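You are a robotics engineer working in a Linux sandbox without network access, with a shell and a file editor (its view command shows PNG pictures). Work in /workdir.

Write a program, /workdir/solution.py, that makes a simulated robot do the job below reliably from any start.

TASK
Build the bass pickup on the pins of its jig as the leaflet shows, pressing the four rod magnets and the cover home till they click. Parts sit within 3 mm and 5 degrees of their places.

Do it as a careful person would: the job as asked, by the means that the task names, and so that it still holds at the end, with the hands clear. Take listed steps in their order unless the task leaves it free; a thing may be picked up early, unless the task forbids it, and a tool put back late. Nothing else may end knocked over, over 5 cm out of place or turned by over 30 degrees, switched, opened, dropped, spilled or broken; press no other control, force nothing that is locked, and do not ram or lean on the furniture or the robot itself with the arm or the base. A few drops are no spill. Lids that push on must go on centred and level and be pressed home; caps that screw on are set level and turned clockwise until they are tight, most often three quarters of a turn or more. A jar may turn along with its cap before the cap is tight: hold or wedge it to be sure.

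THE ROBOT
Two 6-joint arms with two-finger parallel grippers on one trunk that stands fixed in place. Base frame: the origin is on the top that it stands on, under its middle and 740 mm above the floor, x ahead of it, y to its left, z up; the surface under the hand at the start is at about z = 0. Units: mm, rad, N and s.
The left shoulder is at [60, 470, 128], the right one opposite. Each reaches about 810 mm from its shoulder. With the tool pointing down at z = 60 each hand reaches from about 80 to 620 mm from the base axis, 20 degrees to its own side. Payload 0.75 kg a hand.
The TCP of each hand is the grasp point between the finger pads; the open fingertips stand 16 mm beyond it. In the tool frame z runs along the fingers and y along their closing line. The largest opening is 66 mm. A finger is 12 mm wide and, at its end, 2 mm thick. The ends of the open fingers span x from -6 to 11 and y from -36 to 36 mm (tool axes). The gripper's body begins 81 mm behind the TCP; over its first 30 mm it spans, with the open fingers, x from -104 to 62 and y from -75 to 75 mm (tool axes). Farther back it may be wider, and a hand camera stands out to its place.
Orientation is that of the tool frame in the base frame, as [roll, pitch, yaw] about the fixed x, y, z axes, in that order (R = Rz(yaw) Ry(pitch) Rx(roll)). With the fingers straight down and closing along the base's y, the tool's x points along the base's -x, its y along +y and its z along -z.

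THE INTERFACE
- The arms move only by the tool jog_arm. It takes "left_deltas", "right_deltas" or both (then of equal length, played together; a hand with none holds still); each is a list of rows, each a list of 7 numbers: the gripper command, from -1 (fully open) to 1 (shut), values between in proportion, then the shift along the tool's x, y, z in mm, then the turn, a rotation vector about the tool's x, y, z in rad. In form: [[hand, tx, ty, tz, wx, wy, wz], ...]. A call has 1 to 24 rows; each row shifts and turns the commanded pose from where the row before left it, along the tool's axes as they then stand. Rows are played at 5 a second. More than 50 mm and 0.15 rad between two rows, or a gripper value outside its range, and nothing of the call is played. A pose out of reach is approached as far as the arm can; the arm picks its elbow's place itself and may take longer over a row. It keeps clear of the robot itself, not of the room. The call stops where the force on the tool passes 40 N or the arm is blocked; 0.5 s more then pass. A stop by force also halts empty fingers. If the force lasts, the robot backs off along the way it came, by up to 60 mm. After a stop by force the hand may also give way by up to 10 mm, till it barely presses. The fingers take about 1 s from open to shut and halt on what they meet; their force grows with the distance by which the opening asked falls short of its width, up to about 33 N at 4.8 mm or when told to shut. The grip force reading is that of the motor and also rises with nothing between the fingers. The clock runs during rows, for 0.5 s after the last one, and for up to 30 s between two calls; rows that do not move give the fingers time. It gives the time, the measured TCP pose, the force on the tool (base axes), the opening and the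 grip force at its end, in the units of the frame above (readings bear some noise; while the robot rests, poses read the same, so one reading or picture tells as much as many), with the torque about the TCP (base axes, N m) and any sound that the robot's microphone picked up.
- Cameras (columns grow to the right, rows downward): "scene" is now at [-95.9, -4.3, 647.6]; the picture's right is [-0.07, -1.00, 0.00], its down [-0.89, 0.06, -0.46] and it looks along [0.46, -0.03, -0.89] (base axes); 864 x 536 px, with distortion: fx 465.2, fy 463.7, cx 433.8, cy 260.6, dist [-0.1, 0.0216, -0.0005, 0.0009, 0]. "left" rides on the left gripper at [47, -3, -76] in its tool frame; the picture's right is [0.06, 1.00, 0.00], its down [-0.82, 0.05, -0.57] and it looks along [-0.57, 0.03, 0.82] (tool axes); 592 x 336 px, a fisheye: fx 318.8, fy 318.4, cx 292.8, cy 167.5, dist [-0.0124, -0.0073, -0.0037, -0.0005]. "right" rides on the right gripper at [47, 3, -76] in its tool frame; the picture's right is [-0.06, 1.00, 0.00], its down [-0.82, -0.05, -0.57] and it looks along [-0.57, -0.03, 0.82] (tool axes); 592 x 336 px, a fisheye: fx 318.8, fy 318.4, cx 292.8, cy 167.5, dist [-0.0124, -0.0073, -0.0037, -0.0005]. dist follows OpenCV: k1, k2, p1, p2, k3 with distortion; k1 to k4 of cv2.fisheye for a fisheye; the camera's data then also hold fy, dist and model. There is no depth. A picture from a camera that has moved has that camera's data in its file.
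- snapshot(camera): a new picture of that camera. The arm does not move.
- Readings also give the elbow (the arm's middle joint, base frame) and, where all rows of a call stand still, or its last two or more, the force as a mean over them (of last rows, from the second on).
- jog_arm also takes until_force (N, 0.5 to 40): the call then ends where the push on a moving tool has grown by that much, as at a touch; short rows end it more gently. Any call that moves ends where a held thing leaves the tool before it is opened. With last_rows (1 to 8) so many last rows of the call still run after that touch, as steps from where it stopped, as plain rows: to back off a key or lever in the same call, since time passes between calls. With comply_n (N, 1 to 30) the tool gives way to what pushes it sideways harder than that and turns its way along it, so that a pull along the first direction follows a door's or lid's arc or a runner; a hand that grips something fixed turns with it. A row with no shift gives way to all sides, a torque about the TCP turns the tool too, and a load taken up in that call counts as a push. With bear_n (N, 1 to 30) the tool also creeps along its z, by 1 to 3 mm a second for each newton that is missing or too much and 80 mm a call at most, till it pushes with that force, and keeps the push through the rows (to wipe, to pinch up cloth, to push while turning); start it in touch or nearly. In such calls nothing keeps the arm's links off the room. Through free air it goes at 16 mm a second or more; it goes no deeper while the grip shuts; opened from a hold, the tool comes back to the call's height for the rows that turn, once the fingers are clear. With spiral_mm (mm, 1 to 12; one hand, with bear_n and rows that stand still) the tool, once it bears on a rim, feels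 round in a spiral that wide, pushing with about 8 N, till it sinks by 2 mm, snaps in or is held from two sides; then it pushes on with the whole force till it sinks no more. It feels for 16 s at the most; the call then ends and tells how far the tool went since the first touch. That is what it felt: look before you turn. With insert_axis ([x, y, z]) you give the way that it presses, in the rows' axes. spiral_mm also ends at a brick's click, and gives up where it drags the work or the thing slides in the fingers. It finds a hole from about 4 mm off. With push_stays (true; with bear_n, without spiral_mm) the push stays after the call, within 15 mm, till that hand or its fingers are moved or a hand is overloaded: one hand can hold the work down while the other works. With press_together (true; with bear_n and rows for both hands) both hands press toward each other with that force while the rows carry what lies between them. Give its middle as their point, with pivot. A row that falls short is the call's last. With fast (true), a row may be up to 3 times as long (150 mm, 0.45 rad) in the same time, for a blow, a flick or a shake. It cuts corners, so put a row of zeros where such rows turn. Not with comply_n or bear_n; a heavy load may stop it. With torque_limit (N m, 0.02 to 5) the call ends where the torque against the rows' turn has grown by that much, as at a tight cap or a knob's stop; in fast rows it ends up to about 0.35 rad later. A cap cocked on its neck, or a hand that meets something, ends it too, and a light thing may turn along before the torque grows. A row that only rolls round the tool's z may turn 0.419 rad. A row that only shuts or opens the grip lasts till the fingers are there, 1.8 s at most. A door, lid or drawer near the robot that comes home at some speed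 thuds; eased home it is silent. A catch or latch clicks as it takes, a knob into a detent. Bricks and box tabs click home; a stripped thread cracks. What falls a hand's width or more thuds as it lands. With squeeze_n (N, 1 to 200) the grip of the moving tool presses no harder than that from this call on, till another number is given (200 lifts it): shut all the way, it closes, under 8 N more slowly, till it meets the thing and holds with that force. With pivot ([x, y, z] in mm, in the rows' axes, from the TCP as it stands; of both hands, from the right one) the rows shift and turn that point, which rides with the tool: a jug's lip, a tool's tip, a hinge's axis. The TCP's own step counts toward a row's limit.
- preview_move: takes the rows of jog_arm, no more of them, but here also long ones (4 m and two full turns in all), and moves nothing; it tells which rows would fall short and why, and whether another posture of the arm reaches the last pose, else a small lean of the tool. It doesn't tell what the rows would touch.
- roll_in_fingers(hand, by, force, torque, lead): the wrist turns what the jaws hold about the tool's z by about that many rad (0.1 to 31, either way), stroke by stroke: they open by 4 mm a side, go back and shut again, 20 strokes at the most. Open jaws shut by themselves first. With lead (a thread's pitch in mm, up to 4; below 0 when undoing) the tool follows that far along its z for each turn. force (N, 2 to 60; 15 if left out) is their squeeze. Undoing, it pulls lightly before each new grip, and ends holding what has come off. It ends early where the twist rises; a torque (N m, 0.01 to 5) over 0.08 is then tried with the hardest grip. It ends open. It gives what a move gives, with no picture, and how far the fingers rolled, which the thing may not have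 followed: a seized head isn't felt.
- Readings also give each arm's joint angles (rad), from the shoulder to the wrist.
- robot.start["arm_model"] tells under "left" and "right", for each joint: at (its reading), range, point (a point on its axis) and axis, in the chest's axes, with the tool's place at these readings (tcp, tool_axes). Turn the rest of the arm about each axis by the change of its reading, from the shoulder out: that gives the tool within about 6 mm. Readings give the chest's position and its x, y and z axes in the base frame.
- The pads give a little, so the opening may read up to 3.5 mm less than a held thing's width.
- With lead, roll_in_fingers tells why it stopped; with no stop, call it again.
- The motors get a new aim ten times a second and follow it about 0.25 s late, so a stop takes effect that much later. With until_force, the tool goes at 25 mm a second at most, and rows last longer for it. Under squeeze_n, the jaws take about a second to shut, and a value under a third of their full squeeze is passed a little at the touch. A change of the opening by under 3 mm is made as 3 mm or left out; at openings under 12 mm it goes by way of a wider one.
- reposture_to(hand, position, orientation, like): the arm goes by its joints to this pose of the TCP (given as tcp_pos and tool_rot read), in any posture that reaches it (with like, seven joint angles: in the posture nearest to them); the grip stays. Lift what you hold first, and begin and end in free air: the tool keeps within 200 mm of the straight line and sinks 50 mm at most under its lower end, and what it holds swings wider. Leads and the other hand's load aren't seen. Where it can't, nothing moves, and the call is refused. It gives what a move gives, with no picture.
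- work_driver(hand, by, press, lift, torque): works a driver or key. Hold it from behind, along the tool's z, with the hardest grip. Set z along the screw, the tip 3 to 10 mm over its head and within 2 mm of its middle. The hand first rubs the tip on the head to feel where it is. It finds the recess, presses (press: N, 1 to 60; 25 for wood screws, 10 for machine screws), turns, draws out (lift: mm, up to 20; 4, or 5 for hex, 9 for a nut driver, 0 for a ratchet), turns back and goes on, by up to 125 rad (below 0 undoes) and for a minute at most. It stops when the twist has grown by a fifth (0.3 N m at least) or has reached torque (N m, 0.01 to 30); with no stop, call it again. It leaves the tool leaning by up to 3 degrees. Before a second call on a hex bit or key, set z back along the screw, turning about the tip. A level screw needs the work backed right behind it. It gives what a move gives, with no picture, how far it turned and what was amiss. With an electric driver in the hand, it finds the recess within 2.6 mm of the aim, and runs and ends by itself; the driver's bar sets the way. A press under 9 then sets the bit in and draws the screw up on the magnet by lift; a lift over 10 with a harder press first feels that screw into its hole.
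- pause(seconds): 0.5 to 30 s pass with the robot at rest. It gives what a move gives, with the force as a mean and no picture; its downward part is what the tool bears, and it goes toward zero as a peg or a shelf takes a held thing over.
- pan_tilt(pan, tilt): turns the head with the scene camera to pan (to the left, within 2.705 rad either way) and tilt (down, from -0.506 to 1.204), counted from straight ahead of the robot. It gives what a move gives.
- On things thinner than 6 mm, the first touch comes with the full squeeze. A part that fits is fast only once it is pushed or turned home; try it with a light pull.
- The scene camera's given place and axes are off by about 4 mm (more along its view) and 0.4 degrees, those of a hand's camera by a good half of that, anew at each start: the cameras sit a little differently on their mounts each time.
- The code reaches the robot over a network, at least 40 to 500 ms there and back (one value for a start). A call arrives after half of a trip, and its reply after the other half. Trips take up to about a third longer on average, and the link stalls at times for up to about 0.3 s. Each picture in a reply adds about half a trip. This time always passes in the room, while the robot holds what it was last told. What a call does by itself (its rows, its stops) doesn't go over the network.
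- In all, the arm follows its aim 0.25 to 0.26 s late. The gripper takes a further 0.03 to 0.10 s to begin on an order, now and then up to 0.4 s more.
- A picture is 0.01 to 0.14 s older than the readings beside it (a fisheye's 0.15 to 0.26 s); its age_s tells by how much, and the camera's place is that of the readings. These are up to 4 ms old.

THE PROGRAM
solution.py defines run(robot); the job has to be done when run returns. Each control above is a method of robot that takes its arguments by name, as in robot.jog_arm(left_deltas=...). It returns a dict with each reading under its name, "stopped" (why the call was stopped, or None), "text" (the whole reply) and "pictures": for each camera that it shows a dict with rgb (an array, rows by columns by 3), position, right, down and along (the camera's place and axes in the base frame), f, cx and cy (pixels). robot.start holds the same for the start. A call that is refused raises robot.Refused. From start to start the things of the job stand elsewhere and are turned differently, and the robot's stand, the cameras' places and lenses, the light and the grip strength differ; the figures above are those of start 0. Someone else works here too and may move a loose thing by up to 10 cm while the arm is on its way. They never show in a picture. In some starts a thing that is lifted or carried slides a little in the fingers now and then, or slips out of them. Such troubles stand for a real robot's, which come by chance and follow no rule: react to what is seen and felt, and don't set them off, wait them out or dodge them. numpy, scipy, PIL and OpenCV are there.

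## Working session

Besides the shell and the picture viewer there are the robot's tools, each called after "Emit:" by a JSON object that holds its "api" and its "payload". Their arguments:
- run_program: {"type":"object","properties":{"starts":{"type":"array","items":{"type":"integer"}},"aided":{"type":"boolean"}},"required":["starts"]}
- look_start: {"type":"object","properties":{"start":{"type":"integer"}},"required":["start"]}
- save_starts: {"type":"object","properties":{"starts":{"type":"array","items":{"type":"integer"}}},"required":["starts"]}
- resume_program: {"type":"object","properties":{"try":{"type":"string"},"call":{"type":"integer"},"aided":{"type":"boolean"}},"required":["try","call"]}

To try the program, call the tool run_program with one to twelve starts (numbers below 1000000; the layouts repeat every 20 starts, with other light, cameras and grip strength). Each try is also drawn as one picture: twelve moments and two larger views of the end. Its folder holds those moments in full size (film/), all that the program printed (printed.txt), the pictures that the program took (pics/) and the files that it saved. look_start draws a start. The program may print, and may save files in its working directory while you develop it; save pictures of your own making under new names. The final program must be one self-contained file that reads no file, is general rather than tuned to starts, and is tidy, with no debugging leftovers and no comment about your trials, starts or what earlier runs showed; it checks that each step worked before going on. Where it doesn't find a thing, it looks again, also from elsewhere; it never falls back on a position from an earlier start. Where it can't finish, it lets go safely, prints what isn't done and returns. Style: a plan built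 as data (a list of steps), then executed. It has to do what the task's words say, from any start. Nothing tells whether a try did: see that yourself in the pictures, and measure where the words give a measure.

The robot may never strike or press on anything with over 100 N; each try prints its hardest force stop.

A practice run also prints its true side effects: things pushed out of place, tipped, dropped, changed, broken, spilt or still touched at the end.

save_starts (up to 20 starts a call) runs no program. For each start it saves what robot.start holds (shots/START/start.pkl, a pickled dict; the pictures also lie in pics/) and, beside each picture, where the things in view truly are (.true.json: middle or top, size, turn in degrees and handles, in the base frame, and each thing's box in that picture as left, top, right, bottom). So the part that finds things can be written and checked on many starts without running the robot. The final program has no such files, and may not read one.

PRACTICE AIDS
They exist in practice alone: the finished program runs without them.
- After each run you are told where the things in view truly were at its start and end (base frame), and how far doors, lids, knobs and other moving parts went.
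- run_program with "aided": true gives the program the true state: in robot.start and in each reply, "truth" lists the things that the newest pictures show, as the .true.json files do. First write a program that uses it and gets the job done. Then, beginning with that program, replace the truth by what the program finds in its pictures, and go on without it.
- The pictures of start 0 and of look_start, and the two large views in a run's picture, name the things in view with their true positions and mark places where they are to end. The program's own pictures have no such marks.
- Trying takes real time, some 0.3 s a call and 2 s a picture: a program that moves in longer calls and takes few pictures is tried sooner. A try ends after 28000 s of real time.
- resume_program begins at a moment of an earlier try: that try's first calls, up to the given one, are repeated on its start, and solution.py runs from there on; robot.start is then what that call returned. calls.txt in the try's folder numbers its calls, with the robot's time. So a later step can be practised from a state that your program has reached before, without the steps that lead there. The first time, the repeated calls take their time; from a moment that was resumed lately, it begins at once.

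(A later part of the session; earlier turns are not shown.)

```bash
cd /workdir/dev; cat p1_geom.py p2_shapes.py p3_view.py p4_parts.py
```

```text
from collections import namedtuple
from contextlib import suppress
from functools import lru_cache
from itertools import islice, product

import cv2
import numpy as np
from scipy import ndimage
from scipy.spatial import ConvexHull

UP = np.array([0.0, 0.0, 1.0])
DEG = np.pi / 180


# ---------------------------------------------------------------- geometry

def turn(vector):
    return cv2.Rodrigues(np.asarray(vector, float).reshape(3, 1))[0]


def turn_vector(rotation):
    skew = np.array([rotation[2, 1] - rotation[1, 2], rotation[0, 2] - rotation[2, 0],
                     rotation[1, 0] - rotation[0, 1]]) / 2
    if np.trace(rotation) > 2.99:
        return skew * (1 + skew @ skew / 6)
    return cv2.Rodrigues(np.ascontiguousarray(rotation))[0].ravel()


def about_x(angle):
    c, s = np.cos(angle), np.sin(angle)
    return np.array([[1, 0, 0], [0, c, -s], [0, s, c]])


def about_y(angle):
    c, s = np.cos(angle), np.sin(angle)
    return np.array([[c, 0, s], [0, 1, 0], [-s, 0, c]])


def about_z(angle):
    c, s = np.cos(angle), np.sin(angle)
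    return np.array([[c, -s, 0], [s, c, 0], [0, 0, 1]])


def frame(position=(0, 0, 0), rotation=np.eye(3)):
    pose = np.eye(4)
    pose[:3, :3] = rotation
    pose[:3, 3] = position
    return pose


def inverse(pose):
    return frame(-pose[:3, :3].T @ pose[:3, 3], pose[:3, :3].T)


def apply(pose, points):
    return np.asarray(points, float) @ pose[:3, :3].T + pose[:3, 3]


def shifted(pose, shift):
    return frame(pose[:3, 3] + shift, pose[:3, :3])


def nudged(pose, step):
    """The pose moved by step[:3] and turned about its own origin by step[3:], in the outer axes."""
    return frame(pose[:3, 3] + step[:3], turn(step[3:]) @ pose[:3, :3])


def offset(pose, reference):
    """The step that nudges the reference to the pose."""
    return np.r_[pose[:3, 3] - reference[:3, 3], turn_vector(pose[:3, :3] @ reference[:3, :3].T)]


def flat(x, y, z, yaw):
    return frame((x, y, z), about_z(yaw))


def yaw_of(pose):
    return np.arctan2(pose[1, 0], pose[0, 0])


def wrap(angle, period=2 * np.pi):
    return (angle + period / 2) % period - period / 2


def norm(vector):
    return float(np.linalg.norm(vector))


def unit(vectors):
    return vectors / np.maximum(np.linalg.norm(vectors, axis=-1, keepdims=True), 1e-9)


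def cross_matrix(v):
    return np.array([[0, -v[2], v[1]], [v[2], 0, -v[0]], [-v[1], v[0], 0]])


def tool_axes(heading, lean=0.0):
    """Fingers down, the camera looking toward the heading; a positive lean raises the camera's side."""
    return about_z(heading) @ about_y(np.pi + lean)


class Chain:
    """The kinematics of one arm: waist, shoulder, elbow and a wrist of three meeting axes."""

    JOINTS = [0, 1, 3, 4, 5, 6]

    def __init__(self, model, chest):
        at = np.array(model["at"])[self.JOINTS]
        points = np.array(model["point"])[self.JOINTS] + chest
        self.limits = np.array(model["range"])[self.JOINTS]
        self.side = np.sign(model["axis"][0][2])
        self.shoulder = points[1]
        self.upper = norm(points[2] - points[1])
        self.fore = norm(points[4] - points[2])
        self.hand = norm(np.array(model["tcp"]) + chest - points[4])
        azimuth = self.side * at[0]
        outward = np.array([np.cos(azimuth), np.sin(azimuth), 0])
        self.crank = np.arctan2((points[2] - points[1]) @ outward, points[2, 2] - points[1, 2]) - at[1]

    def links(self, q):
        """The tool's pose, and each joint's axis and a point on it."""
        waist = about_z(self.side * q[0])
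        fore = waist @ about_y(q[1] + q[2])
        rolled = fore @ about_z(self.side * q[3])
        tool = rolled @ about_y(q[4]) @ about_z(self.side * q[5])
        bend = q[1] + self.crank
        elbow = self.shoulder + waist @ [self.upper * np.sin(bend), 0, self.upper * np.cos(bend)]
        wrist = elbow + self.fore * fore[:, 2]
        axes = np.array([self.side * UP, waist[:, 1], waist[:, 1], self.side * fore[:, 2], rolled[:, 1],
                         self.side * tool[:, 2]])
        points = np.array([self.shoulder, self.shoulder, elbow, wrist, wrist, wrist])
        return frame(wrist + self.hand * tool[:, 2], tool), axes, points

    def pose(self, q):
        return self.links(q)[0]

    def jacobian(self, q, point):
        _, axes, points = self.links(q)
        return np.hstack([np.cross(axes, point - points), axes]).T

    def joints(self, pose):
        """The elbow-up angles for a pose, limits aside; beyond the arm's length, those of the stretched arm."""
        reach = pose[:3, 3] - self.hand * pose[:3, 2] - self.shoulder
        azimuth = np.arctan2(reach[1], reach[0])
        cosine = (reach @ reach - self.upper ** 2 - self.fore ** 2) / (2 * self.upper * self.fore)
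        bend = np.arccos(np.clip(cosine, -0.999, 0.999))
        upper = (np.arctan2(np.hypot(*reach[:2]), reach[2])
                 - np.arctan2(self.fore * np.sin(bend), self.upper + self.fore * cosine))
        wrist = (about_z(azimuth) @ about_y(upper + bend)).T @ pose[:3, :3]
        return np.array([self.side * azimuth, upper - self.crank, bend + self.crank,
                         self.side * np.arctan2(wrist[1, 2], wrist[0, 2]),
                         np.arctan2(np.hypot(wrist[0, 2], wrist[1, 2]), wrist[2, 2]),
                         self.side * np.arctan2(wrist[2, 1], -wrist[2, 0])])

    def slack(self, q):
        """How far the angles are from their ends, the trunk, a stretched elbow and a straight wrist."""
        if q is None:
            return -1.0
        return min((q - self.limits[:, 0]).min(), (self.limits[:, 1] - q).min(), 3 * (1.33 - q[0]),
                   q[2] - self.crank - 0.2, q[4] - 0.25, 2.0 - abs(q[3]))


# ---------------------------------------------------------------- shapes

def oval(length, width, spacing=2.0, x=0.0, y=0.0):
    """Points and outward normals round an oval with half-circle ends."""
    radius, half = width / 2, (length - width) / 2
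    count = max(6, int(np.pi * radius / spacing))
    angles = (np.arange(count) + 0.5) / count * np.pi - np.pi / 2
    normals = np.c_[np.cos(angles), np.sin(angles)]
    points = normals * radius + [half, 0]
    count = int(2 * half / spacing)
    if count:
        along = half - (np.arange(count) + 0.5) / count * 2 * half
        points = np.r_[points, np.c_[along, np.full(count, radius)]]
        normals = np.r_[normals, np.tile([0.0, 1.0], (count, 1))]
    return np.r_[points, -points] + [x, y], np.r_[normals, -normals]


def circle(diameter, x=0.0, y=0.0):
    return oval(diameter, diameter, 1.5, x, y)


def oblong(length, width, spacing=2.5):
    rows = []
    for size, other, normal in ((length, width, (0.0, 1.0)), (width, length, (1.0, 0.0))):
        count = int(size / spacing)
        along = ((np.arange(count) + 0.5) / count - 0.5) * size
        rows.append(np.c_[np.outer(along, normal[::-1]) + np.multiply(normal, other / 2),
                          np.tile(normal, (count, 1))])
    rows = np.vstack(rows)
    return np.r_[rows[:, :2], -rows[:, :2]], np.r_[rows[:, 2:], -rows[:, 2:]]


class Shape:
    """A thing as the cameras see it: edges between faces, upright rods, and convex solids that hide."""

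    def __init__(self):
        self.edges = np.zeros((0, 14))
        self.rods = []
        self.solids = []

    def rim(self, outline, z, facing=1, hole=False, weight=1.0, wall=0.0, slopes=(0, 90)):
        """The edge between a face that looks up or down and a wall of the given height, each with its slope."""
        points, normals = outline
        count = len(points)
        sides = np.c_[-normals if hole else normals, np.zeros(count)]
        faces = [facing * UP * np.cos(slope * DEG) + sides * np.sin(slope * DEG) for slope in slopes]
        rows = np.c_[points, np.full(count, z), np.cross(UP, sides), faces[0], faces[1],
                     np.full(count, weight), np.full(count, wall)]
        self.edges = np.r_[self.edges, rows]
        return self

    def solid(self, outline, bottom, top):
        points, normals = outline
        angles = np.arange(0, 360, 90 if len(np.unique(normals, axis=0)) == 4 else 15) * DEG
        normals = np.c_[np.cos(angles), np.sin(angles)]
        planes = np.c_[normals, np.zeros(len(angles)), -(points @ normals.T).max(axis=0)]
        self.solids.append(np.r_[planes, [[0, 0, 1, -top], [0, 0, -1, bottom]]])
        return self

    def block(self, outline, bottom, top, foot_weight=0.3):
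        self.rim(outline, top, wall=top - bottom).solid(outline, bottom, top)
        return self.rim(outline, bottom, -1, weight=foot_weight) if foot_weight else self

    def rod(self, diameter, x, y, bottom, top, weight=1.0):
        self.rods.append((np.array([x, y, bottom]), np.array([x, y, top]), diameter / 2, weight))
        return self

    def add(self, other, pose):
        rotation = pose[:3, :3]
        edges = other.edges.copy()
        edges[:, :12] = (edges[:, :12].reshape(-1, 4, 3) @ rotation.T).reshape(-1, 12)
        edges[:, :3] += pose[:3, 3]
        self.edges = np.r_[self.edges, edges]
        self.rods += [(apply(pose, a), apply(pose, b), radius, weight) for a, b, radius, weight in other.rods]
        self.solids += moved_solids(other.solids, pose)
        return self

    def outline(self, eye, others=()):
        """The edge points seen from the eye, their tangents and their weights."""
        edges = self.edges
        sight = unit(eye - edges[:, :3])
        face, side = (sight * edges[:, 6:9]).sum(axis=1), (sight * edges[:, 9:12]).sum(axis=1)
        thin_wall = (side > 0) & (face > 0) & (np.abs(side * edges[:, 13] - 1.2) < 0.9)
        rows = [np.c_[edges[:, :6], edges[:, 12] * np.where(thin_wall, 0.3, 1)][(face > 0.05) | (side > 0.08)]]
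        for bottom, top, radius, weight in self.rods:
            axis = unit(top - bottom)
            aside = unit(np.cross(axis, eye - bottom)) * radius
            count = max(2, int(norm(np.cross(top - bottom, unit(eye - bottom))) / 1.2))
            middle = bottom + np.outer((np.arange(count) + 0.5) / count, top - bottom)
            rows.append(np.c_[np.r_[middle + aside, middle - aside], np.tile(np.r_[axis, weight], (2 * count, 1))])
        rows = np.vstack(rows)
        rows = rows[~hidden(rows[:, :3], eye, self.solids, -0.6) & ~hidden(rows[:, :3], eye, others, 0.8)]
        return rows[:, :3], rows[:, 3:6], rows[:, 6]


def moved_solids(solids, pose):
    back = inverse(pose)
    return [planes @ back for planes in solids]


def hull(points):
    return np.unique(np.round(ConvexHull(points).equations, 6), axis=0)


def hidden(points, eye, solids, growth):
    """Which points lie behind any of the convex solids, each grown by so many mm."""
    result = np.zeros(len(points), bool)
    for planes in solids:
        start = points @ planes[:, :3].T + planes[:, 3] - growth
        rate = (eye - points) @ planes[:, :3].T
        rate[np.abs(rate) < 1e-9] = 1e-9
        crossing = -start / rate
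        enter = np.where(rate < 0, crossing, 0).max(axis=1, initial=0)
        leave = np.where(rate > 0, crossing, 1).min(axis=1, initial=1)
        result |= enter < leave
    return result


# ---------------------------------------------------------------- pictures

class View:
    """One picture with its camera; poses of things are given in the camera's axes."""

    def __init__(self, picture):
        self.rgb = np.asarray(picture["rgb"], np.float32)
        self.smooth = cv2.GaussianBlur(self.rgb, (0, 0), 0.7)
        left, _, right = np.linalg.svd(np.array([picture["right"], picture["down"], picture["along"]]).T)
        self.pose = frame(picture["position"], left @ right)
        self.focal = np.array([picture["f"], picture.get("fy", picture["f"])])
        self.centre = np.array([picture["cx"], picture["cy"]])
        self.dist = np.r_[picture.get("dist", []), np.zeros(5)][:5]
        self.fisheye = picture.get("model") == "fisheye"

    def project(self, points):
        k = self.dist
        if self.fisheye:
            radius = np.maximum(np.hypot(points[..., 0], points[..., 1]), 1e-9)
            angle = np.arctan2(radius, points[..., 2])
            square = np.minimum(angle ** 2, 1.7)
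            bent = angle * (1 + square * (k[0] + square * (k[1] + square * (k[2] + square * k[3]))))
            return points[..., :2] * (bent / radius)[..., None] * self.focal + self.centre
        depth = np.maximum(points[..., 2], 1e-3)
        x, y = points[..., 0] / depth, points[..., 1] / depth
        square = np.minimum(x * x + y * y, 2.5)
        radial = 1 + square * (k[0] + square * (k[1] + square * k[4]))
        bent = np.stack([x * radial + 2 * k[2] * x * y + k[3] * (square + 2 * x * x),
                         y * radial + k[2] * (square + 2 * y * y) + 2 * k[3] * x * y], axis=-1)
        return bent * self.focal + self.centre

    def inside(self, pixels, border=3):
        height, width = self.rgb.shape[:2]
        return ((pixels > border) & (pixels < [width - 1 - border, height - 1 - border])).all(axis=-1)

    def colours(self, pixels, image=None):
        return cv2.remap(self.smooth if image is None else image, pixels.astype(np.float32), None,
                         cv2.INTER_LINEAR, borderMode=cv2.BORDER_REPLICATE)

    def contour(self, shape, pose, blockers=(), border=3):
        """A shape's visible edge points: in its own axes, as pixels, their pixel normals, their weights."""
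        back = inverse(pose)
        points, tangents, weights = shape.outline(back[:3, 3], moved_solids(blockers, back))
        pixels = self.project(apply(pose, points))
        along = self.project(apply(pose, points + 0.1 * tangents)) - pixels
        keep = self.inside(pixels, border)
        spacing = np.minimum(np.linalg.norm(along, axis=1) * 10, 1)
        return points[keep], pixels[keep], (unit(along)[:, ::-1] * [1, -1])[keep], (weights * spacing)[keep]

    def edge_offsets(self, pixels, normals, reach):
        """How far along each normal the likeliest edge lies, and its strength."""
        steps = np.arange(-reach - 1.5, reach + 1.6, 0.5)
        line = pixels[:, None] + normals[:, None] * steps[:, None]
        aside = (normals[:, ::-1] * [0.8, -0.8])[:, None]
        profile = (self.colours(line + aside) + self.colours(line - aside)) / 2
        slope = np.linalg.norm(profile[:, 2:] - profile[:, :-2], axis=2)
        before, here, after = slope[:, :-2], slope[:, 1:-1], slope[:, 2:]
        steps = steps[2:-2]
        peaks = np.where((here >= before) & (here > after), here, 0)
        best = (np.sqrt(peaks) * np.exp(-0.5 * (steps / reach) ** 2)).argmax(axis=1)
        at = np.arange(len(pixels)), best
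        bend = np.minimum(before[at] - 2 * here[at] + after[at], -1e-6)
        return steps[best] + 0.25 * np.clip((before[at] - after[at]) / bend, -1, 1), peaks[at]

    def pixel_rates(self, pose, points, normals):
        """Pixels moved along the normals for each unit of a nudge of the pose."""
        seen = apply(pose, points)
        pixels = self.project(seen)
        rates = np.stack([((self.project(seen + 0.01 * axis) - pixels) * normals).sum(axis=1) * 100
                          for axis in np.eye(3)], axis=1)
        return np.c_[rates, np.cross(seen - pose[:3, 3], rates)]

    def refine(self, shape, pose, prior, spread, blockers=(), reaches=(6, 4, 3, 2, 2, 1.5, 1.5)):
        """Fits a shape's edges to the picture's, given a prior pose and its covariance."""
        stiffness = np.linalg.inv(spread)
        fit = Fit(pose, np.zeros((6, 6)), 0.0, 0.0)
        for reach in reaches:
            points, pixels, normals, weights = self.contour(shape, pose, blockers)
            if len(points) < 6:
                return Fit(pose, np.zeros((6, 6)), 0.0, 0.0)
            offsets, strength = self.edge_offsets(pixels, normals, reach)
            rates = self.pixel_rates(pose, points, normals)
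            trust = weights * np.clip((strength - 2) / 10, 0, 1)
            drift, step = offset(pose, prior), np.zeros(6)
            for scale in (reach / 2, reach / 3, max(reach / 4, 0.45)):
                heed = EDGE_WEIGHT * trust / (1 + ((offsets - rates @ step) / scale) ** 2) ** 2
                information = rates.T @ (rates * heed[:, None])
                step = np.linalg.solve(information + stiffness, rates.T @ (heed * offsets) - stiffness @ drift)
            pose = nudged(pose, step)
            support = float((trust * np.exp(-0.5 * ((offsets - rates @ step) / 0.8) ** 2)).sum())
            fit = Fit(pose, information, support / weights.sum(), support)
        return fit

    def likely_shifts(self, shape, pose, spread, blockers, count):
        """The nudges within the prior that slide the shape's outline onto the most edges."""
        points, pixels, normals, weights = self.contour(shape, pose, blockers, border=-20)
        if len(points) < 6:
            return []
        middle = points.mean(axis=0, keepdims=True)
        rates = np.vstack([self.pixel_rates(pose, middle, axis[None]) for axis in np.eye(2)])
        scatter = rates @ spread @ rates.T + np.eye(2)
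        spans = np.minimum(3 * np.sqrt(np.diag(scatter)), 70)
        grid = np.stack(np.meshgrid(*[np.arange(-span, span + 1, 1.5) for span in spans]), axis=-1)
        gradients = [cv2.GaussianBlur(cv2.Sobel(self.rgb, cv2.CV_32F, dx, 1 - dx) / 8, (0, 0), 1.3) for dx in (1, 0)]
        score = np.zeros(grid.shape[:2])
        for i in range(0, len(points), 1 + len(points) // 120):
            across, down = (self.colours(pixels[i] + grid, image) for image in gradients)
            normal = np.linalg.norm(across * normals[i, 0] + down * normals[i, 1], axis=2)
            tangent = np.linalg.norm(across * normals[i, 1] - down * normals[i, 0], axis=2)
            score += weights[i] * np.tanh(np.maximum(normal - tangent, 0) / 8) * self.inside(pixels[i] + grid, 0)
        score *= np.exp(-0.03 * ((grid @ np.linalg.inv(scatter)) * grid).sum(axis=2))
        peaks = np.argwhere((score == ndimage.maximum_filter(score, 5)) & (score > 0))
        peaks = sorted(peaks, key=lambda at: -score[tuple(at)])[:count]
        return [spread @ rates.T @ np.linalg.solve(scatter, grid[tuple(at)]) for at in peaks]

    def locate(self, shape, prior, spread, blockers=(), tries=3, rounds=1):
        """The best fit of a shape that is expected near the prior pose."""
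        stiffness = np.linalg.inv(spread)

        def merit(fit):
            drift = offset(fit.pose, prior)
            return np.sqrt(fit.support * fit.match) * np.exp(-0.008 * drift @ stiffness @ drift)
        best, start = self.refine(shape, prior, prior, spread, blockers), prior
        for _ in range(rounds):
            starts = [nudged(start, step) for step in self.likely_shifts(shape, start, spread, blockers, tries)]
            best = max([best] + [self.refine(shape, pose, prior, spread, blockers) for pose in starts], key=merit)
            wider = self.refine(shape, best.pose, prior, spread, blockers, (12, 8, 5, 3, 2, 1.5, 1.5))
            best = max(best, wider, key=merit)
            start = best.pose
        return best


EDGE_WEIGHT = 0.5


class Fit:
    """A fitted pose, what the picture tells of it, and the share and number of its edges that were found."""

    def __init__(self, pose, information, match, support):
        self.pose, self.information, self.match, self.support = pose, information, match, support


def spread_of(shift, angle, rotation=np.eye(3)):
    """The covariance of a pose from its errors along and about the given axes (mm, degrees)."""
    axes = np.kron(np.eye(2), rotation)
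    return axes @ np.diag(np.r_[np.ones(3) * shift, np.ones(3) * angle * DEG] ** 2) @ axes.T


# ---------------------------------------------------------------- the things on the bench

PITCH = 19.0
HOLES = [(k - 1.5) * PITCH for k in range(4)]
PINS = [-50.0, 50.0]
SCREWS = list(product((-74, 74), (-29, 29)))
BAR_TOP, PIN_TOP, RIB_TOP = 30.0, 38.0, 16.0
MAGNET_WIDTH, MAGNET_LENGTH, BEVEL = 9.5, 19.0, 0.82


class Kind:
    """A flat-topped thing, its origin under its middle and x along its length.

    A paint is a brightness, warmth and greenness against the mat's, then a tolerance for each."""

    def __init__(self, name, size, paints, rounded=True, holes=(), bite=0.0):
        self.name, self.paints, self.holes, self.bite = name, np.array(paints), holes, bite
        self.length, self.width, self.height = size
        self.outline = (oval if rounded else oblong)(self.length, self.width)
        self.yaws = np.arange(0, 180, 7.5) * DEG
        self.lying = np.eye(4)
        self.shape = Shape().block(self.outline, 0, self.height)
        for hole in holes:
            self.shape.rim(hole, self.height, hole=True, wall=2)
        self.screens = self.shape.solids
        self.tumbled, self.doubt = [], 0.0

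    def may_tumble(self, size, lying, doubt=0.0):
        """Adds a way in which a fall may leave the thing: its size as it then is, and its pose."""
        aspect = Kind(self.name, size, self.paints)
        aspect.shape, aspect.lying, aspect.doubt = self.shape, lying, doubt
        self.tumbled.append(aspect)


def row_of_holes(diameter):
    return [circle(diameter, x) for x in HOLES]


WINDOW = 4.3
ROUND_THE_HOLES = ([[(0, side, 0, WINDOW)] for side in (-1, 1)]
                   + [[(-1, 0, 0, x - PITCH + WINDOW), (1, 0, 0, WINDOW - x)] for x in HOLES + [HOLES[-1] + PITCH]])

LONG_PLATE = Kind("long plate", (112, 32, 2), [(-0.2, 0.45, 0, 0.25, 0.18, 0.1)], bite=-5.3,
                  holes=row_of_holes(9.5) + [circle(4.3, x) for x in PINS])
SHORT_PLATE = Kind("short plate", (83, 26, 2), [(0, 1.3, -0.32, 0.3, 0.35, 0.14)], bite=-3.5,
                   holes=row_of_holes(9.9))
SHORT_PLATE.screens = [np.r_[SHORT_PLATE.shape.solids[0], cuts] for cuts in ROUND_THE_HOLES]
COIL = Kind("coil", (82, 24.8, 11), [(0.3, 1.6, 0, 0.5, 0.4, 0.14), (1.0, 0.95, 0.08, 0.3, 0.3, 0.1)], bite=3.0,
            holes=[oval(69, 11.8)])
COVER = Kind("cover", (88.7, 31.8, 15), [(0.9, 0.66, 0.06, 0.25, 0.16, 0.1)], bite=4.0, holes=row_of_holes(10.2))
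UPTURNED_COVER = Kind("cover", (88.7, 31.8, 15), COVER.paints, holes=[oval(85.1, 28.2)])
for thick in (COIL, COVER):
    thick.may_tumble((thick.length - 8, thick.height, thick.width),
                     frame((0, thick.height / 2, thick.width / 2), about_x(np.pi / 2)))

MAGNET = Kind("magnet", (MAGNET_LENGTH, MAGNET_WIDTH, 6), [(0.75, 0.4, 0, 0.4, 0.17, 0.08)])
MAGNET.outline = oblong(MAGNET_LENGTH, MAGNET_WIDTH - 1.5)
MAGNET.lying = frame((0, 0, MAGNET_WIDTH / 2), about_y(np.pi / 2))
MAGNET.shape = Shape().rod(MAGNET_WIDTH, 0, 0, 1 - MAGNET_LENGTH / 2, MAGNET_LENGTH / 2 - 1)
MAGNET.shape.solid(circle(MAGNET_WIDTH), -MAGNET_LENGTH / 2, MAGNET_LENGTH / 2)
for end in (-1, 1):
    MAGNET.shape.rim(circle(MAGNET_WIDTH - 2 * BEVEL), end * MAGNET_LENGTH / 2, end, slopes=(0, 45))
    MAGNET.shape.rim(circle(MAGNET_WIDTH), end * (MAGNET_LENGTH / 2 - BEVEL), end, slopes=(45, 90))
MAGNET.screens = MAGNET.shape.solids
MAGNET.may_tumble((MAGNET_WIDTH, MAGNET_WIDTH, MAGNET_LENGTH), frame((0, 0, MAGNET_LENGTH / 2)), 0.2)

WOOD = [(0.45, 0.95, 0.06, 0.25, 0.2, 0.1)]
BOARD = Kind("parts board", (150, 150, 8), WOOD, rounded=False)
RACK = Kind("magnet rack", (150, 50, 8), WOOD, rounded=False)
RACK.shape.block(oblong(140, 26), RACK.height, 13, 0)

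LEAFLET = Kind("leaflet", (430, 60, 0), [(0.7, 0.53, 0.01, 0.3, 0.15, 0.08)], rounded=False)
LEAFLET.yaws = np.arange(-135, -44, 3) * DEG
LEAFLET.shape = Shape().add(Shape().rim(oblong(420, 306, 6), 0), frame((0, 46.5, 132.5), about_x(60 * DEG)))
LEAFLET_ROOM = hull([(x, y, z) for x in (-220, 220) for y, z in ((-42, 0), (120, 280), (175, 280), (175, 0))])

JIG = Kind("jig", (169.6, 79.6, 11.9), [(0.3, 0.38, 0, 0.7, 0.12, 0.07)], rounded=False)
JIG.shape.block(oblong(115.4, 19.8), JIG.height, BAR_TOP, 0)
for pin in PINS:
    JIG.shape.rod(3.8, pin, 0, BAR_TOP + 0.5, PIN_TOP - 2).solid(circle(3.8, pin), BAR_TOP, PIN_TOP)
for screw in SCREWS:
    JIG.shape.rim(circle(8.6, *screw), JIG.height + 0.3, weight=0.5)

PARTS = (LONG_PLATE, SHORT_PLATE, COIL, COVER, MAGNET)
```

```bash
cd /workdir/dev; cat p5_chart.py p6_survey.py p7_bench.py
```

```text
class Chart:
    """A picture laid out on the bench as seen from above, in which things are sought by paint and outline."""

    STEP = 2.0
    TONES = np.array([[1 / 3, 1, -0.5], [1 / 3, 0, 1], [1 / 3, -1, -0.5]])

    def __init__(self, view, bounds):
        self.view, self.camera = view, view.pose
        self.grid = np.stack(np.meshgrid(*[np.arange(*span, self.STEP) for span in bounds], indexing="ij"), axis=-1)
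        colours, seen = self.colours(0.0)
        blue = seen & (colours[..., 2] > 1.15 * colours[..., 0]) & (colours[..., 2] > colours[..., 1])
        self.mat = np.median(colours[blue] if blue.sum() > 500 else colours.reshape(-1, 3), axis=0)

    def colours(self, height):
        points = apply(inverse(self.camera), np.dstack([self.grid, np.full(self.grid.shape[:2], height)]))
        pixels = self.view.project(points)
        return self.view.colours(pixels, self.view.rgb) + 4, self.view.inside(pixels, 0) & (points[..., 2] > 0)

    def far_edge(self):
        """The x at which the mat ends."""
        colours, seen = self.colours(0.0)
        mat = seen & (np.abs(np.log(colours / self.mat) @ self.TONES[:, 1]) < 0.18)
        return self.grid[np.nonzero(mat.mean(axis=1) > 0.15)[0].max(initial=0), 0, 0]

    def likeness(self, paints, height, earlier):
        """How well each spot fits the paints; given an earlier chart, only the spots that have changed since."""
        colours, seen = self.colours(height)
        if earlier:
            change = np.log(colours / self.mat) - np.log(earlier.colours(height)[0] / earlier.mat)
            seen = seen * np.clip(np.linalg.norm(change, axis=2) / 0.2 - 0.7, 0, 1)
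        tones = np.log(colours / self.mat) @ self.TONES
        misfit = np.min([(((tones - paint[:3]) / paint[3:]) ** 2).sum(axis=2) for paint in paints], axis=0)
        return np.float32(seen / (1 + misfit ** 2 / 9))

    def stencil(self, kind, yaw):
        """Weights that sum to one on the thing's face and to minus one round about it."""
        half = int(np.hypot(kind.length, kind.width) / 2 / self.STEP) + 7
        fine = np.zeros((3 * (2 * half + 1),) * 2, np.uint8)
        for (points, _), value in [(kind.outline, 255)] + [(hole, 0) for hole in kind.holes]:
            corners = (points @ about_z(yaw)[:2, :2].T / self.STEP + half) * 3 + 1
            cv2.fillConvexPoly(fine, cv2.convexHull(np.int32(corners[:, ::-1] * 16)), value, cv2.LINE_8, 4)
        face = cv2.resize(fine, None, fx=1 / 3, fy=1 / 3, interpolation=cv2.INTER_AREA) / 255
        around = (ndimage.distance_transform_edt(face < 0.5) < 4.5) & (face < 0.1)
        return np.float32(face / face.sum() - around / around.sum())

    def candidates(self, kind, base, count, earlier):
        """The best scores and poses for a thing that lies on something of the given height."""
        likeness = self.likeness(kind.paints, base + kind.height, earlier)
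        scores = np.array([cv2.filter2D(likeness, -1, self.stencil(kind, yaw), borderType=cv2.BORDER_REPLICATE)
                           for yaw in kind.yaws])
        best = scores.max(axis=0)
        peaks = np.argwhere((best == ndimage.maximum_filter(best, 9)) & (best > 0.1))
        peaks = sorted(map(tuple, peaks), key=lambda at: -best[at])[:count]
        return [(float(best[at]), flat(*self.grid[at], base, kind.yaws[scores[:, at[0], at[1]].argmax()]) @ kind.lying)
                for at in peaks]

    def find(self, kind, base=0.0, count=4, earlier=None):
        """The candidates with their edges fitted, as merit and pose, the best first."""
        spread = spread_of([4, 4, 0.3], [0.1, 0.1, 4], self.camera[:3, :3].T)
        found = []
        for score, pose in self.candidates(kind, base, count, earlier):
            prior = inverse(self.camera) @ pose
            if kind.shape is MAGNET.shape:
                found.append((score, pose))
            else:
                fit = self.view.locate(kind.shape, prior, spread, tries=1)
                found.append((np.sqrt(score) * fit.match, self.camera @ fit.pose))
        return sorted(found, key=lambda entry: -entry[0])


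# ---------------------------------------------------------------- where the hands truly are

HANDS = ("left", "right")
CAMERA_PLACES = {"left": (47, -3, -76), "right": (47, 3, -76)}
JITTER = spread_of(0.3, 0.12)


def tool_reading(reply, hand):
    roll, pitch, yaw = reply[hand + "_tool_rot"]
    return frame(reply[hand + "_tcp_pos"], about_z(yaw) @ about_y(pitch) @ about_x(roll))


def in_axes(rotation):
    """Takes nudges from the outer axes to the given ones."""
    return np.kron(np.eye(2), rotation.T)


class Survey:
    """The errors of both arms' joints and camera mounts and the jig's place, fitted to all sightings of the jig."""

    ARM_SPREAD = np.r_[np.array([1, 1, 1.2, 2, 2, 2]) * DEG, 2.2, 2.2, 4.0, np.full(3, 0.3 * DEG)]
    JIG_SPREAD = np.r_[6, 6, 0.3, 0.05 * DEG, 0.05 * DEG, 1.5 * DEG]

    def __init__(self, start):
        self.chains, self.mounts = {}, {}
        for hand in HANDS:
            self.chains[hand] = Chain(start["arm_model"][hand], np.array(start["chest position"]))
            mount = inverse(tool_reading(start, hand)) @ View(start["pictures"][hand]).pose
            self.mounts[hand] = frame(CAMERA_PLACES[hand], mount[:3, :3])
        self.stiffness = np.diag(np.r_[self.ARM_SPREAD, self.ARM_SPREAD, self.JIG_SPREAD] ** -2.0)
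        self.spread = np.linalg.inv(self.stiffness)
        self.errors = np.zeros(30)
        self.sightings = []
        self.first_jig = flat(300, 0, 0, np.pi / 2)

    @property
    def jig(self):
        return nudged(self.first_jig, self.errors[24:])

    def joint_errors(self, hand):
        return self.errors[12 * HANDS.index(hand):][:6]

    def mount(self, hand):
        error = self.errors[12 * HANDS.index(hand) + 6:][:6]
        return self.mounts[hand] @ nudged(np.eye(4), error)

    def camera(self, hand, q):
        return self.chains[hand].pose(q + self.joint_errors(hand)) @ self.mount(hand)

    def expect(self, hand, q, pose=None):
        """The pose of a thing, or else of the jig, in the camera's axes, and how it changes with the errors."""
        camera = self.camera(hand, q)
        rates = np.zeros((6, 30))
        if pose is None:
            pose, rates[:, 24:] = self.jig, np.eye(6)
        lever = np.eye(6)
        lever[:3, 3:] = -cross_matrix(pose[:3, 3] - camera[:3, 3])
        first = 12 * HANDS.index(hand)
        rates[:, first:first + 6] = -self.chains[hand].jacobian(q + self.joint_errors(hand), pose[:3, 3])
        rates[:, first + 6:first + 12] = -lever @ in_axes(camera[:3, :3]).T
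        return inverse(camera) @ pose, in_axes(camera[:3, :3]) @ rates

    def doubt(self, rates):
        return rates @ self.spread @ rates.T + JITTER

    def add(self, hand, q, fit, prior, spread):
        """Takes in a sighting of the jig that was fitted with the given prior."""
        pull = np.linalg.solve(spread, offset(fit.pose, prior))
        soften = np.linalg.inv(np.eye(6) + fit.information @ JITTER)
        self.sightings.append((hand, q, fit.pose, soften @ fit.information, soften @ pull))
        for _ in range(3):
            information, drive = self.stiffness.copy(), -self.stiffness @ self.errors
            for hand, q, pose, weight, pull in self.sightings:
                expected, rates = self.expect(hand, q)
                information += rates.T @ weight @ rates
                drive += rates.T @ (weight @ offset(pose, expected) + pull)
            self.spread = np.linalg.inv(information)
            self.errors = self.errors + self.spread @ drive


# ---------------------------------------------------------------- the bench and the room on it

FINGERTIP = 16.0
TIP_CORNERS = (-1.6, 8.3)
WIDEST = 66.0


def finger_section(back, opening, side):
    """The corners of a finger so many mm behind its tip, in the tool's axes."""
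    return np.array([[x, side * (opening / 2 + y), FINGERTIP - back]
                     for x in (TIP_CORNERS[0] - 0.35 * back, TIP_CORNERS[1] + 0.19 * back)
                     for y in (0, 2 + 0.46 * back)])


def finger_solids(opening):
    """What the fingers hide from the hand's camera, in the tool's axes."""
    blades = [np.vstack([finger_section(back, opening, side) for back in (0, 60)]) for side in (-1, 1)]
    roots = [[(x, side * (opening / 2 + y), z) for x in (-25, 22) for y in (6, 45) for z in (-16, -60)]
             for side in (-1, 1)]
    return [hull(points) for points in blades + roots]


@lru_cache(maxsize=None)
def hand_balls(opening):
    """Balls that cover the hand, as rows of place and radius in the tool's axes."""
    rows = []
    for back in (0, 3, 6, 10, 15, 21, 28, 37, 48, 62, 78):
        for side in (-1, 1):
            corners = finger_section(back, opening, side)
            points = np.r_[corners, (corners[:2] + corners[2:]) / 2]
            rows += [(*point, 1.5 + 0.1 * back) for point in points]
    rows += [(x, y, z, 10) for x in (-45, -10, 25, 55) for y in np.linspace(-75, 75, 7) for z in (-81, -111)]
    rows += [(x, y, z, 10) for y in (-22, 0, 22)
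             for x, z in ((45, -72), (62, -78), (66, -100), (-65, -86), (-85, -90), (-104, -94), (-115, -118))]
    rows += [(0, 0, z, 55) for z in (-140, -170, -200)] + [(-70, 0, -135, 45)]
    return np.array(rows)


class Obstacles:
    """Convex solids, gathered to tell the room that balls have among them."""

    def __init__(self, solids):
        self.planes = np.float32(np.vstack(solids))
        self.starts = np.cumsum([0] + [len(planes) for planes in solids[:-1]])

    def gaps(self, points):
        heights = self.planes[:, :3] @ np.float32(points).T + self.planes[:, 3:]
        return np.maximum.reduceat(heights, self.starts).min(axis=0)

    def room(self, balls):
        return float((self.gaps(balls[:, :3]) - balls[:, 3]).min())


class Thing:
    """A thing with its pose, the covariance of that, and the height of the floor beside it."""

    def __init__(self, kind, pose, spread=None, floor=0.0):
        self.kind, self.shape, self.floor = kind, kind.shape, floor
        self.pose = self.first_pose = pose
        self.spread = spread_of([7, 7, 1.5], [1, 1, 10 if kind is MAGNET else 3]) if spread is None else spread

    @property
    def place(self):
        return self.pose[:3, 3]

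    @property
    def top(self):
        points = apply(self.pose, self.shape.edges[:, :3])
        return np.r_[(points.min(axis=0) + points.max(axis=0))[:2] / 2, points[:, 2].max()]

    @property
    def axis(self):
        return self.pose[:3, 2 if self.kind is MAGNET else 0]

    @property
    def heading(self):
        return np.arctan2(self.axis[1], self.axis[0])

    @property
    def stands(self):
        return abs(self.axis[2]) > 0.7

    @property
    def on_edge(self):
        return self.kind is not MAGNET and abs(self.pose[2, 2]) < 0.4

    def is_like(self, other):
        """Whether both were first seen as the same kind of thing in the same pose."""
        step = offset(self.first_pose, other.first_pose)
        return self.kind is other.kind and norm(step[:3]) < 3 and abs(wrap(norm(step[3:]), np.pi)) < 9 * DEG

    def gap(self, point):
        return float(Obstacles(self.solids()).gaps([point])[0])

    def solids(self):
        return moved_solids([LEAFLET_ROOM] if self.kind is LEAFLET else self.shape.solids, self.pose)


class Bench:
    """What lies about, what is built on the jig so far, and what has been heard."""

    SILL_OVERHANG = 40.0

    def __init__(self, survey):
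        self.survey = survey
        self.things = []
        self.built = []
        self.upturned = set()
        self.snaps = self.pops = 0
        self.far_edge = 900.0
        mounts = Shape()
        for chain in survey.chains.values():
            mounts.solid(circle(250, *chain.shoulder[:2]), 0, 25).solid(circle(170, *chain.shoulder[:2]), 0, 170)
        self.shoulders = mounts.solids
        self.robot_solids = self.shoulders + Shape().solid(circle(56), 0, 700).solid(circle(125), 0, 45).solids

    def all(self, kind):
        return [thing for thing in self.things if thing.kind is kind]

    def work(self):
        """The jig with what is built on it, as one thing."""
        work = Thing(JIG, self.survey.jig, spread_of(1.2, 0.25))
        work.shape = Shape().add(JIG.shape, np.eye(4))
        for thing in self.built:
            work.shape.add(thing.shape, thing.pose)
        return work

    def is_built(self, thing):
        """Whether what was taken for a loose thing is in fact a part that has been built in."""
        return any(part.kind is thing.kind and norm(apply(self.survey.jig, part.place) - thing.place) < 7
                   for part in self.built)

    def loose_solids(self, without=None):
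        return [planes for thing in self.things if thing is not without for planes in thing.solids()]

    def solids(self, without=None):
        return self.loose_solids(without) + self.work().solids()

    def obstacles(self, without=None):
        mat, wall = np.array([[[0, 0, 1, 4.0]], [[-1, 0, 0, self.far_edge - self.SILL_OVERHANG]]])
        return Obstacles(self.solids(without) + self.robot_solids + [mat, wall])
```

```bash
cd /workdir/dev; cat p8_arm.py
```

```text
# ---------------------------------------------------------------- the arms

DRAWS = np.random.default_rng(0).normal(size=(200, 1, 6))
DRAWS = (DRAWS * [[1], [-1]]).reshape(-1, 6)


class Trouble(Exception):
    """A step did not go as planned."""


def backed_off(tool, distance):
    return shifted(tool, distance * unit(0.4 * UP - tool[:3, 2]))


class Arm:
    """One arm. Goals are true poses; the command and the readings are in the motors' own reckoning."""

    PARKED = np.array([0.0, -0.55, 1.9, 0.0, 1.6, 0.0])
    ROW_SHIFT, ROW_TURN, ROWS = 35.0, 0.13, 24
    # A joint slides once its command leads it by more than its play, and creeps by a share of a smaller lead.
    PLAY = np.array([[-3, -24, -9, -2.7, -4.2, -2.8], [3, 14.5, 7, 2.7, 4.4, 2.8]]) / 1000
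    CREEP = np.array([0.08, 0.025, 0.06, 0, 0, 0])
    LEAD_PER_TORQUE = np.array([7, 12, 7.7, 40, 16, 0]) / 1000
    LEAD_DOUBT = np.array([0.7, 1.4, 1.8, 1.2, 1.5, 1.0]) / 1000
    TORQUE_TRUST = {"shifted": np.array([0.3, 0.25, 0.25, 0.4, 0.4, 0]),
                    "turned": np.array([0.3, 0.5, 0.8, 0.6, 0.9, 0])}

    def __init__(self, robot, hand, bench):
        self.robot, self.hand, self.bench, self.survey = robot, hand, bench, bench.survey
        self.chain = self.survey.chains[hand]
        self.reply = robot.start
        self.read = self.command = tool_reading(robot.start, hand)
        self.asked = WIDEST
        self.load, self.grasp, self.last_down = None, None, None
        self.parked = False

    @property
    def errors(self):
        return self.survey.joint_errors(self.hand)

    @property
    def pose(self):
        return self.chain.pose(self.chain.joints(self.read) + self.errors)

    @property
    def down(self):
        return -self.pose[2, :3]

    @property
    def outward(self):
        return unit((self.read[:3, 3] - self.chain.shoulder) * [1, 1, 0])

    @property
    def opening(self):
        return self.reply[self.hand + "_opening"]

    @property
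    def force(self):
        return np.array(self.reply.get(self.hand + "_mean force", self.reply[self.hand + "_ft_force"]))

    def angles(self, pose):
        """The motors' angles for a true pose, or None if it is out of reach."""
        q = self.chain.joints(pose)
        return q - self.errors if min(self.chain.slack(q), self.chain.slack(q - self.errors)) > -0.12 else None

    def as_read(self, pose):
        q = self.angles(pose)
        if q is None:
            raise Trouble(f"the {self.hand} hand cannot reach its goal")
        return self.chain.pose(q)

    def balls(self, q, opening, load=None):
        """Balls that cover the hand, its load and the forearm at the motors' angles."""
        pose, _, points = self.chain.links(q + self.errors)
        rows = hand_balls(round(opening))
        if load:
            rows = np.r_[rows, np.insert(apply(load.pose, load.kind.shape.edges[::3, :3]), 3, 1.0, axis=1)]
        forearm = points[2] + np.outer(np.linspace(0.3, 1, 5), points[4] - points[2])
        return np.r_[np.c_[apply(pose, rows[:, :3]), rows[:, 3]], np.insert(forearm, 3, 50.0, axis=1)]

    def rows(self, poses):
        grip = float(np.clip(1 - 2 * self.asked / WIDEST, -1, 1))
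        steps = [inverse(before) @ pose for before, pose in zip([self.command] + poses, poses)]
        return [[grip, *step[:3, 3].tolist(), *turn_vector(step[:3, :3]).tolist()] for step in steps]

    def trailing(self, poses):
        """Where the joints come to rest after the commands, each trailing its own by up to its play."""
        q = self.chain.joints(self.read)
        for pose in poses:
            aim = self.chain.joints(pose)
            q = aim - np.clip(aim - q, *self.PLAY)
        return q

    def note(self, reply):
        self.reply, self.read = reply, tool_reading(reply, self.hand)
        self.bench.snaps += str(reply.get("heard")).count("snap")
        self.bench.pops += str(reply.get("heard")).count("pop")
        if self.load and self.opening < self.grasp.span(self.load.kind) - 5:
            self.load = None

    def reckon(self, before, expected, turned):
        """Mends the estimate of the command by how the joints went and by the torques that they read."""
        q, aim = self.chain.joints(self.read), self.chain.joints(self.command)
        rates = self.chain.jacobian(q, apply(self.read, [0, 0, -self.chain.hand]))
        torques = -rates.T @ np.r_[self.force / 1000, self.reply[self.hand + "_wrist_torque"]]
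        lead = aim - (expected if turned else q)
        lead += self.TORQUE_TRUST["turned" if turned else "shifted"] * (torques * self.LEAD_PER_TORQUE - lead)
        if not turned:
            lead += np.where(np.abs(q - before) > 0.003, np.sign(q - before), 0)
        self.command = self.chain.pose(q + np.clip(lead, *self.PLAY))

    def play(self, poses, free=True, **options):
        """Commands the poses in turn; tells why the arm stopped short, if it did."""
        self.parked = False
        for first in range(0, len(poses), self.ROWS):
            part = poses[first:first + self.ROWS]
            rows, before, expected = self.rows(part), self.chain.joints(self.read), self.trailing(part)
            try:
                self.note(self.robot.jog_arm(**{self.hand + "_deltas": rows}, **options))
            except self.robot.Refused as refusal:
                raise Trouble(f"the {self.hand} arm refused a move: {refusal}")
            self.command = part[-1]
            reason = self.reply["stopped"] or next((key for key in self.reply if "out of reach" in key), None)
            if reason:
                self.command = self.read
                return reason
            if free:
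                self.reckon(before, expected, np.abs(rows)[:, 4:].max() > 1e-6)
        return None

    def leading(self, goal, poses=()):
        """The command that takes the joints to a pose as read, after the given commands."""
        q, before = self.chain.joints(goal), self.trailing([self.command, *poses])
        return self.chain.pose(q + np.clip(self.PLAY[1] * (q - before) / 0.003, *self.PLAY))

    def best_shift(self, wanted, weights):
        """The shift of the command that best brings about a small step of the tool, given the joints' play."""
        q = self.chain.joints(self.read)
        rates = self.chain.jacobian(q, self.read[:3, 3])
        joint_rates = np.linalg.inv(rates)[:, :3]
        shifts = np.linalg.inv(joint_rates[:3])
        leads = self.chain.joints(self.command) - q + DRAWS[:10] * self.LEAD_DOUBT
        best = joint_rates[:3] @ wanted[:3]
        for scatter in (0.015, 0.006, 0.002, 0.0007):
            trials = np.r_[best + scatter * DRAWS[:, :3] * [0.4, 1, 1], [best]]
            lead = leads + (trials @ (joint_rates @ shifts).T)[:, None]
            moves = lead - (1 - self.CREEP) * np.clip(lead, *self.PLAY)
            cost = (((moves @ rates.T - wanted) @ weights.T) ** 2).sum(axis=2).mean(axis=1)
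            best = trials[(cost + ((trials * 8) ** 2).sum(axis=1)).argmin()]
        return shifts @ best

    def line(self, end, pace=1.0, start=None):
        """Poses from the start, or else the command, straight to the end."""
        start = self.command if start is None else start
        step = offset(end, start)
        count = int(max(norm(step[:3]) / self.ROW_SHIFT, norm(step[3:]) / self.ROW_TURN) / pace) + 1
        return [nudged(start, step * (i + 1) / count) for i in range(count)]

    def sweep(self, waypoints):
        """Joint angles along straight legs through the waypoints, one for each row."""
        path = []
        for start, end in zip(waypoints, waypoints[1:]):
            poses = [self.chain.pose(q) for q in np.linspace(start, end, 9)]
            steps = np.array([offset(after, before) for before, after in zip(poses, poses[1:])])
            count = 8 * max(np.linalg.norm(steps[:, :3], axis=1).max() / self.ROW_SHIFT,
                            np.linalg.norm(steps[:, 3:], axis=1).max() / self.ROW_TURN)
            path += list(np.linspace(start, end, int(count) + 2)[1:])
        return path

    def allows(self, poses):
        """Whether the robot itself would go through the poses."""
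        some = poses[::-1][::-(-len(poses) // self.ROWS)][::-1]
        try:
            reply = self.robot.preview_move(**{self.hand + "_deltas": self.rows(some)})
        except self.robot.Refused:
            return False
        return not any("fall short" in key for key in reply)

    def routes(self, start, end):
        """Waypoints between two postures, the shorter ways first."""
        def raised(q, by):
            return q + [0, -by, 0, 0, by, 0] if q[4] + by < 2 else q + [0, -by, 0, 0, 0, 0]
        yield [start, end]
        for by in (0.08, 0.2, 0.4):
            yield [start, raised(start, by), raised(end, by), end]
        for waist, shoulder, elbow in ((0.6, 0.0, 1.6), (0.5, -0.4, 1.8), (0.3, -0.6, 2.0)):
            for by in (0.1, 0.35):
                turns = [np.array([waist, shoulder, elbow, 0, 1.5, q[5]]) for q in (start, end)]
                yield [start, raised(start, by), *turns, raised(end, by), end]

    def free_paths(self, start, end):
        """Paths between two postures with the room at each of their rows, the tight ones last."""
        obstacles, opening = self.bench.obstacles(), max(self.opening, self.asked)
        ends = [obstacles.room(self.balls(q, opening, self.load)) for q in (start, end)]
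        tight = []
        for waypoints in self.routes(start, end):
            path = self.sweep(waypoints)
            near = np.linalg.norm(np.array(path)[:, None] - [start, end], axis=2)
            rooms = np.array([obstacles.room(self.balls(q, opening, self.load)) for q in path])
            if min(map(self.chain.slack, path)) >= min(self.chain.slack(start), -0.13):
                if (rooms > np.minimum((ends + 25 * near - 2).min(axis=1), 14)).all():
                    yield path, rooms
                elif (rooms > np.minimum((ends + 10 * near - 3).min(axis=1), 8)).all():
                    tight.append((path, rooms))
        yield from tight

    def way_to(self, end):
        """Poses through free air to the motors' angles, closer together where there is little room; or None."""
        start = self.chain.joints(self.command)
        for path, rooms in islice(self.free_paths(start, end), 5):
            poses = [self.chain.pose(q) for before, after, room in zip([start] + path, path, rooms)
                     for q in np.linspace(before, after, 2 if room > 28 else 4)[1:]]
            if self.allows(poses):
                return poses
        return None

    def follow(self, poses):
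        reason = self.play(poses + poses[-1:]) if poses else "there is no free way"
        if reason:
            raise Trouble(f"the {self.hand} arm did not arrive: {reason}")

    def travel(self, pose):
        self.follow(self.way_to(self.chain.joints(self.as_read(pose))))
        self.go(pose)

    def park(self):
        if not self.parked:
            self.follow(self.way_to(self.PARKED))
            self.parked = True

    def grip(self, opening, rest=5, **options):
        self.asked = opening
        self.play([self.command] * rest, **options)

    def go(self, goal, pace=1.0):
        """Straight to a pose nearby, to within a few millimetres."""
        poses = []
        for pose in self.line(self.as_read(goal), pace, self.read):
            poses += self.line(self.leading(pose, poses), 1.1, poses[-1] if poses else None)
        self.follow(poses)

    def steer(self, goal, way=-UP, shift=0.5, depth=0.8, rounds=12):
        """Closes in on the goal along the way by pure shifts; tells whether it got there."""
        goal = self.as_read(goal)
        weights = np.diag([1, 1, 1, 15, 15, 15.0])
        weights[:3, :3] -= 0.55 * np.outer(way, way)
        for _ in range(rounds):
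            error = offset(goal, self.read)
            along = error[:3] @ way
            aside = norm(error[:3] - along * way)
            if aside < shift and -2 * depth < along < depth:
                return True
            error[:3] -= way * min(max(along, 0), max(0.4 * along - 0.6, 0) + max(aside - shift, 0))
            self.follow(self.line(shifted(self.command, self.best_shift(error, weights))))
        return False

    def look(self):
        """A picture from the hand, with the motors' angles and the camera's true pose."""
        view = View(self.robot.snapshot(camera=self.hand)["pictures"][self.hand])
        view.angles = self.chain.joints(self.read)
        view.pose = self.survey.camera(self.hand, view.angles)
        return view

    def blockers(self):
        """What the fingers and their load hide, in the camera's axes."""
        solids = finger_solids(self.opening)
        if self.load:
            solids += moved_solids(self.load.kind.screens, self.load.pose)
        return moved_solids(solids, inverse(self.survey.mount(self.hand)))

    def bearing(self):
        """By how many N the upward force exceeds what the joints' friction alone could show."""
        rates = self.chain.jacobian(self.chain.joints(self.read), apply(self.read, [0, 0, -self.chain.hand]))
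        sinking = np.linalg.solve(rates[:3, :3], -1000 * UP)
        return self.force[2] - (self.PLAY[:, :3] / self.LEAD_PER_TORQUE[:3] * sinking).max(axis=0).sum()

    def touch(self, goal, gate=2.0, aim=0.45, beyond=3.0, push=2.0):
        """Sinks onto the goal, passing the gate's height only within the aim; tells whether anything bore the tool."""
        goal, level = self.as_read(goal), np.inf
        for count in range(60):
            error = offset(goal, self.read)
            height, aside = -error[2], norm(error[:2])
            if self.bearing() > push:
                return True
            if height < -beyond:
                break
            level = min(level, height + 0.5) - 0.7
            if height > gate + 1:
                level = gate + 0.4 * (height - gate - 1)
            elif height > gate - 1 and aside > aim * (1 + count / 25):
                level = gate
            error[2:] = max(level - height, -8), 0, 0, 0
            self.follow([shifted(self.command, self.best_shift(error, np.diag([1, 1, 0.6, 10, 10, 10])))] * 2)
        return False

    def ease(self):
        """Stops pressing: a stop by force on the way up brings the command back to the tool's height."""
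        command = self.command
        if self.play(self.line(shifted(command, 9 * UP), 0.1), False, until_force=0.5):
            self.command = shifted(command, (self.read - command)[2, 3] * UP)

    def bear(self, force, rows, **options):
        """Bears straight down with so many N, and eases off again."""
        if not self.play([self.command] * rows, False, bear_n=force, insert_axis=self.down.tolist(), **options):
            self.command = self.read
            self.ease()

    def feel_in(self, width, force):
        """Bears down and feels round in a spiral till the load sinks in, then pushes it as far as it goes."""
        self.bear(force, 2, spiral_mm=width)

    def push(self, force):
        self.bear(force, 16)

    def drag(self, shift, force):
        """Bears down, and draws the tool sideways."""
        poses = self.line(shifted(self.command, shift), 0.08)
        self.play([self.command] * 6 + poses, False, bear_n=force, insert_axis=self.down.tolist())
        self.command = self.read

    def rise(self, height):
        """Straight up by short steps, so as to draw the load out of its guides."""
        start = self.pose
        for level in np.arange(3, height + 3, 3):
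            self.steer(shifted(start, level * UP), UP, 0.8, 1.0, 3)

    def take(self, load, grasp):
        self.load, self.grasp, self.last_down = load, grasp, self.down

    def let_go(self):
        """Opens the fingers a little, stops pressing and draws them back."""
        self.load = None
        self.grip(min(self.opening + 11, WIDEST), 6)
        if self.bearing() > 0:
            self.ease()
        self.back_off(12, 0.3)
        self.asked = WIDEST if self.opening > 30 else self.asked
        self.back_off(33, 0.5)

    def back_off(self, distance, pace):
        ways = backed_off(self.pose, distance), shifted(self.pose, distance * UP)
        self.go(max(ways, key=lambda pose: min(self.chain.slack(self.angles(pose)), 0)), pace)
```

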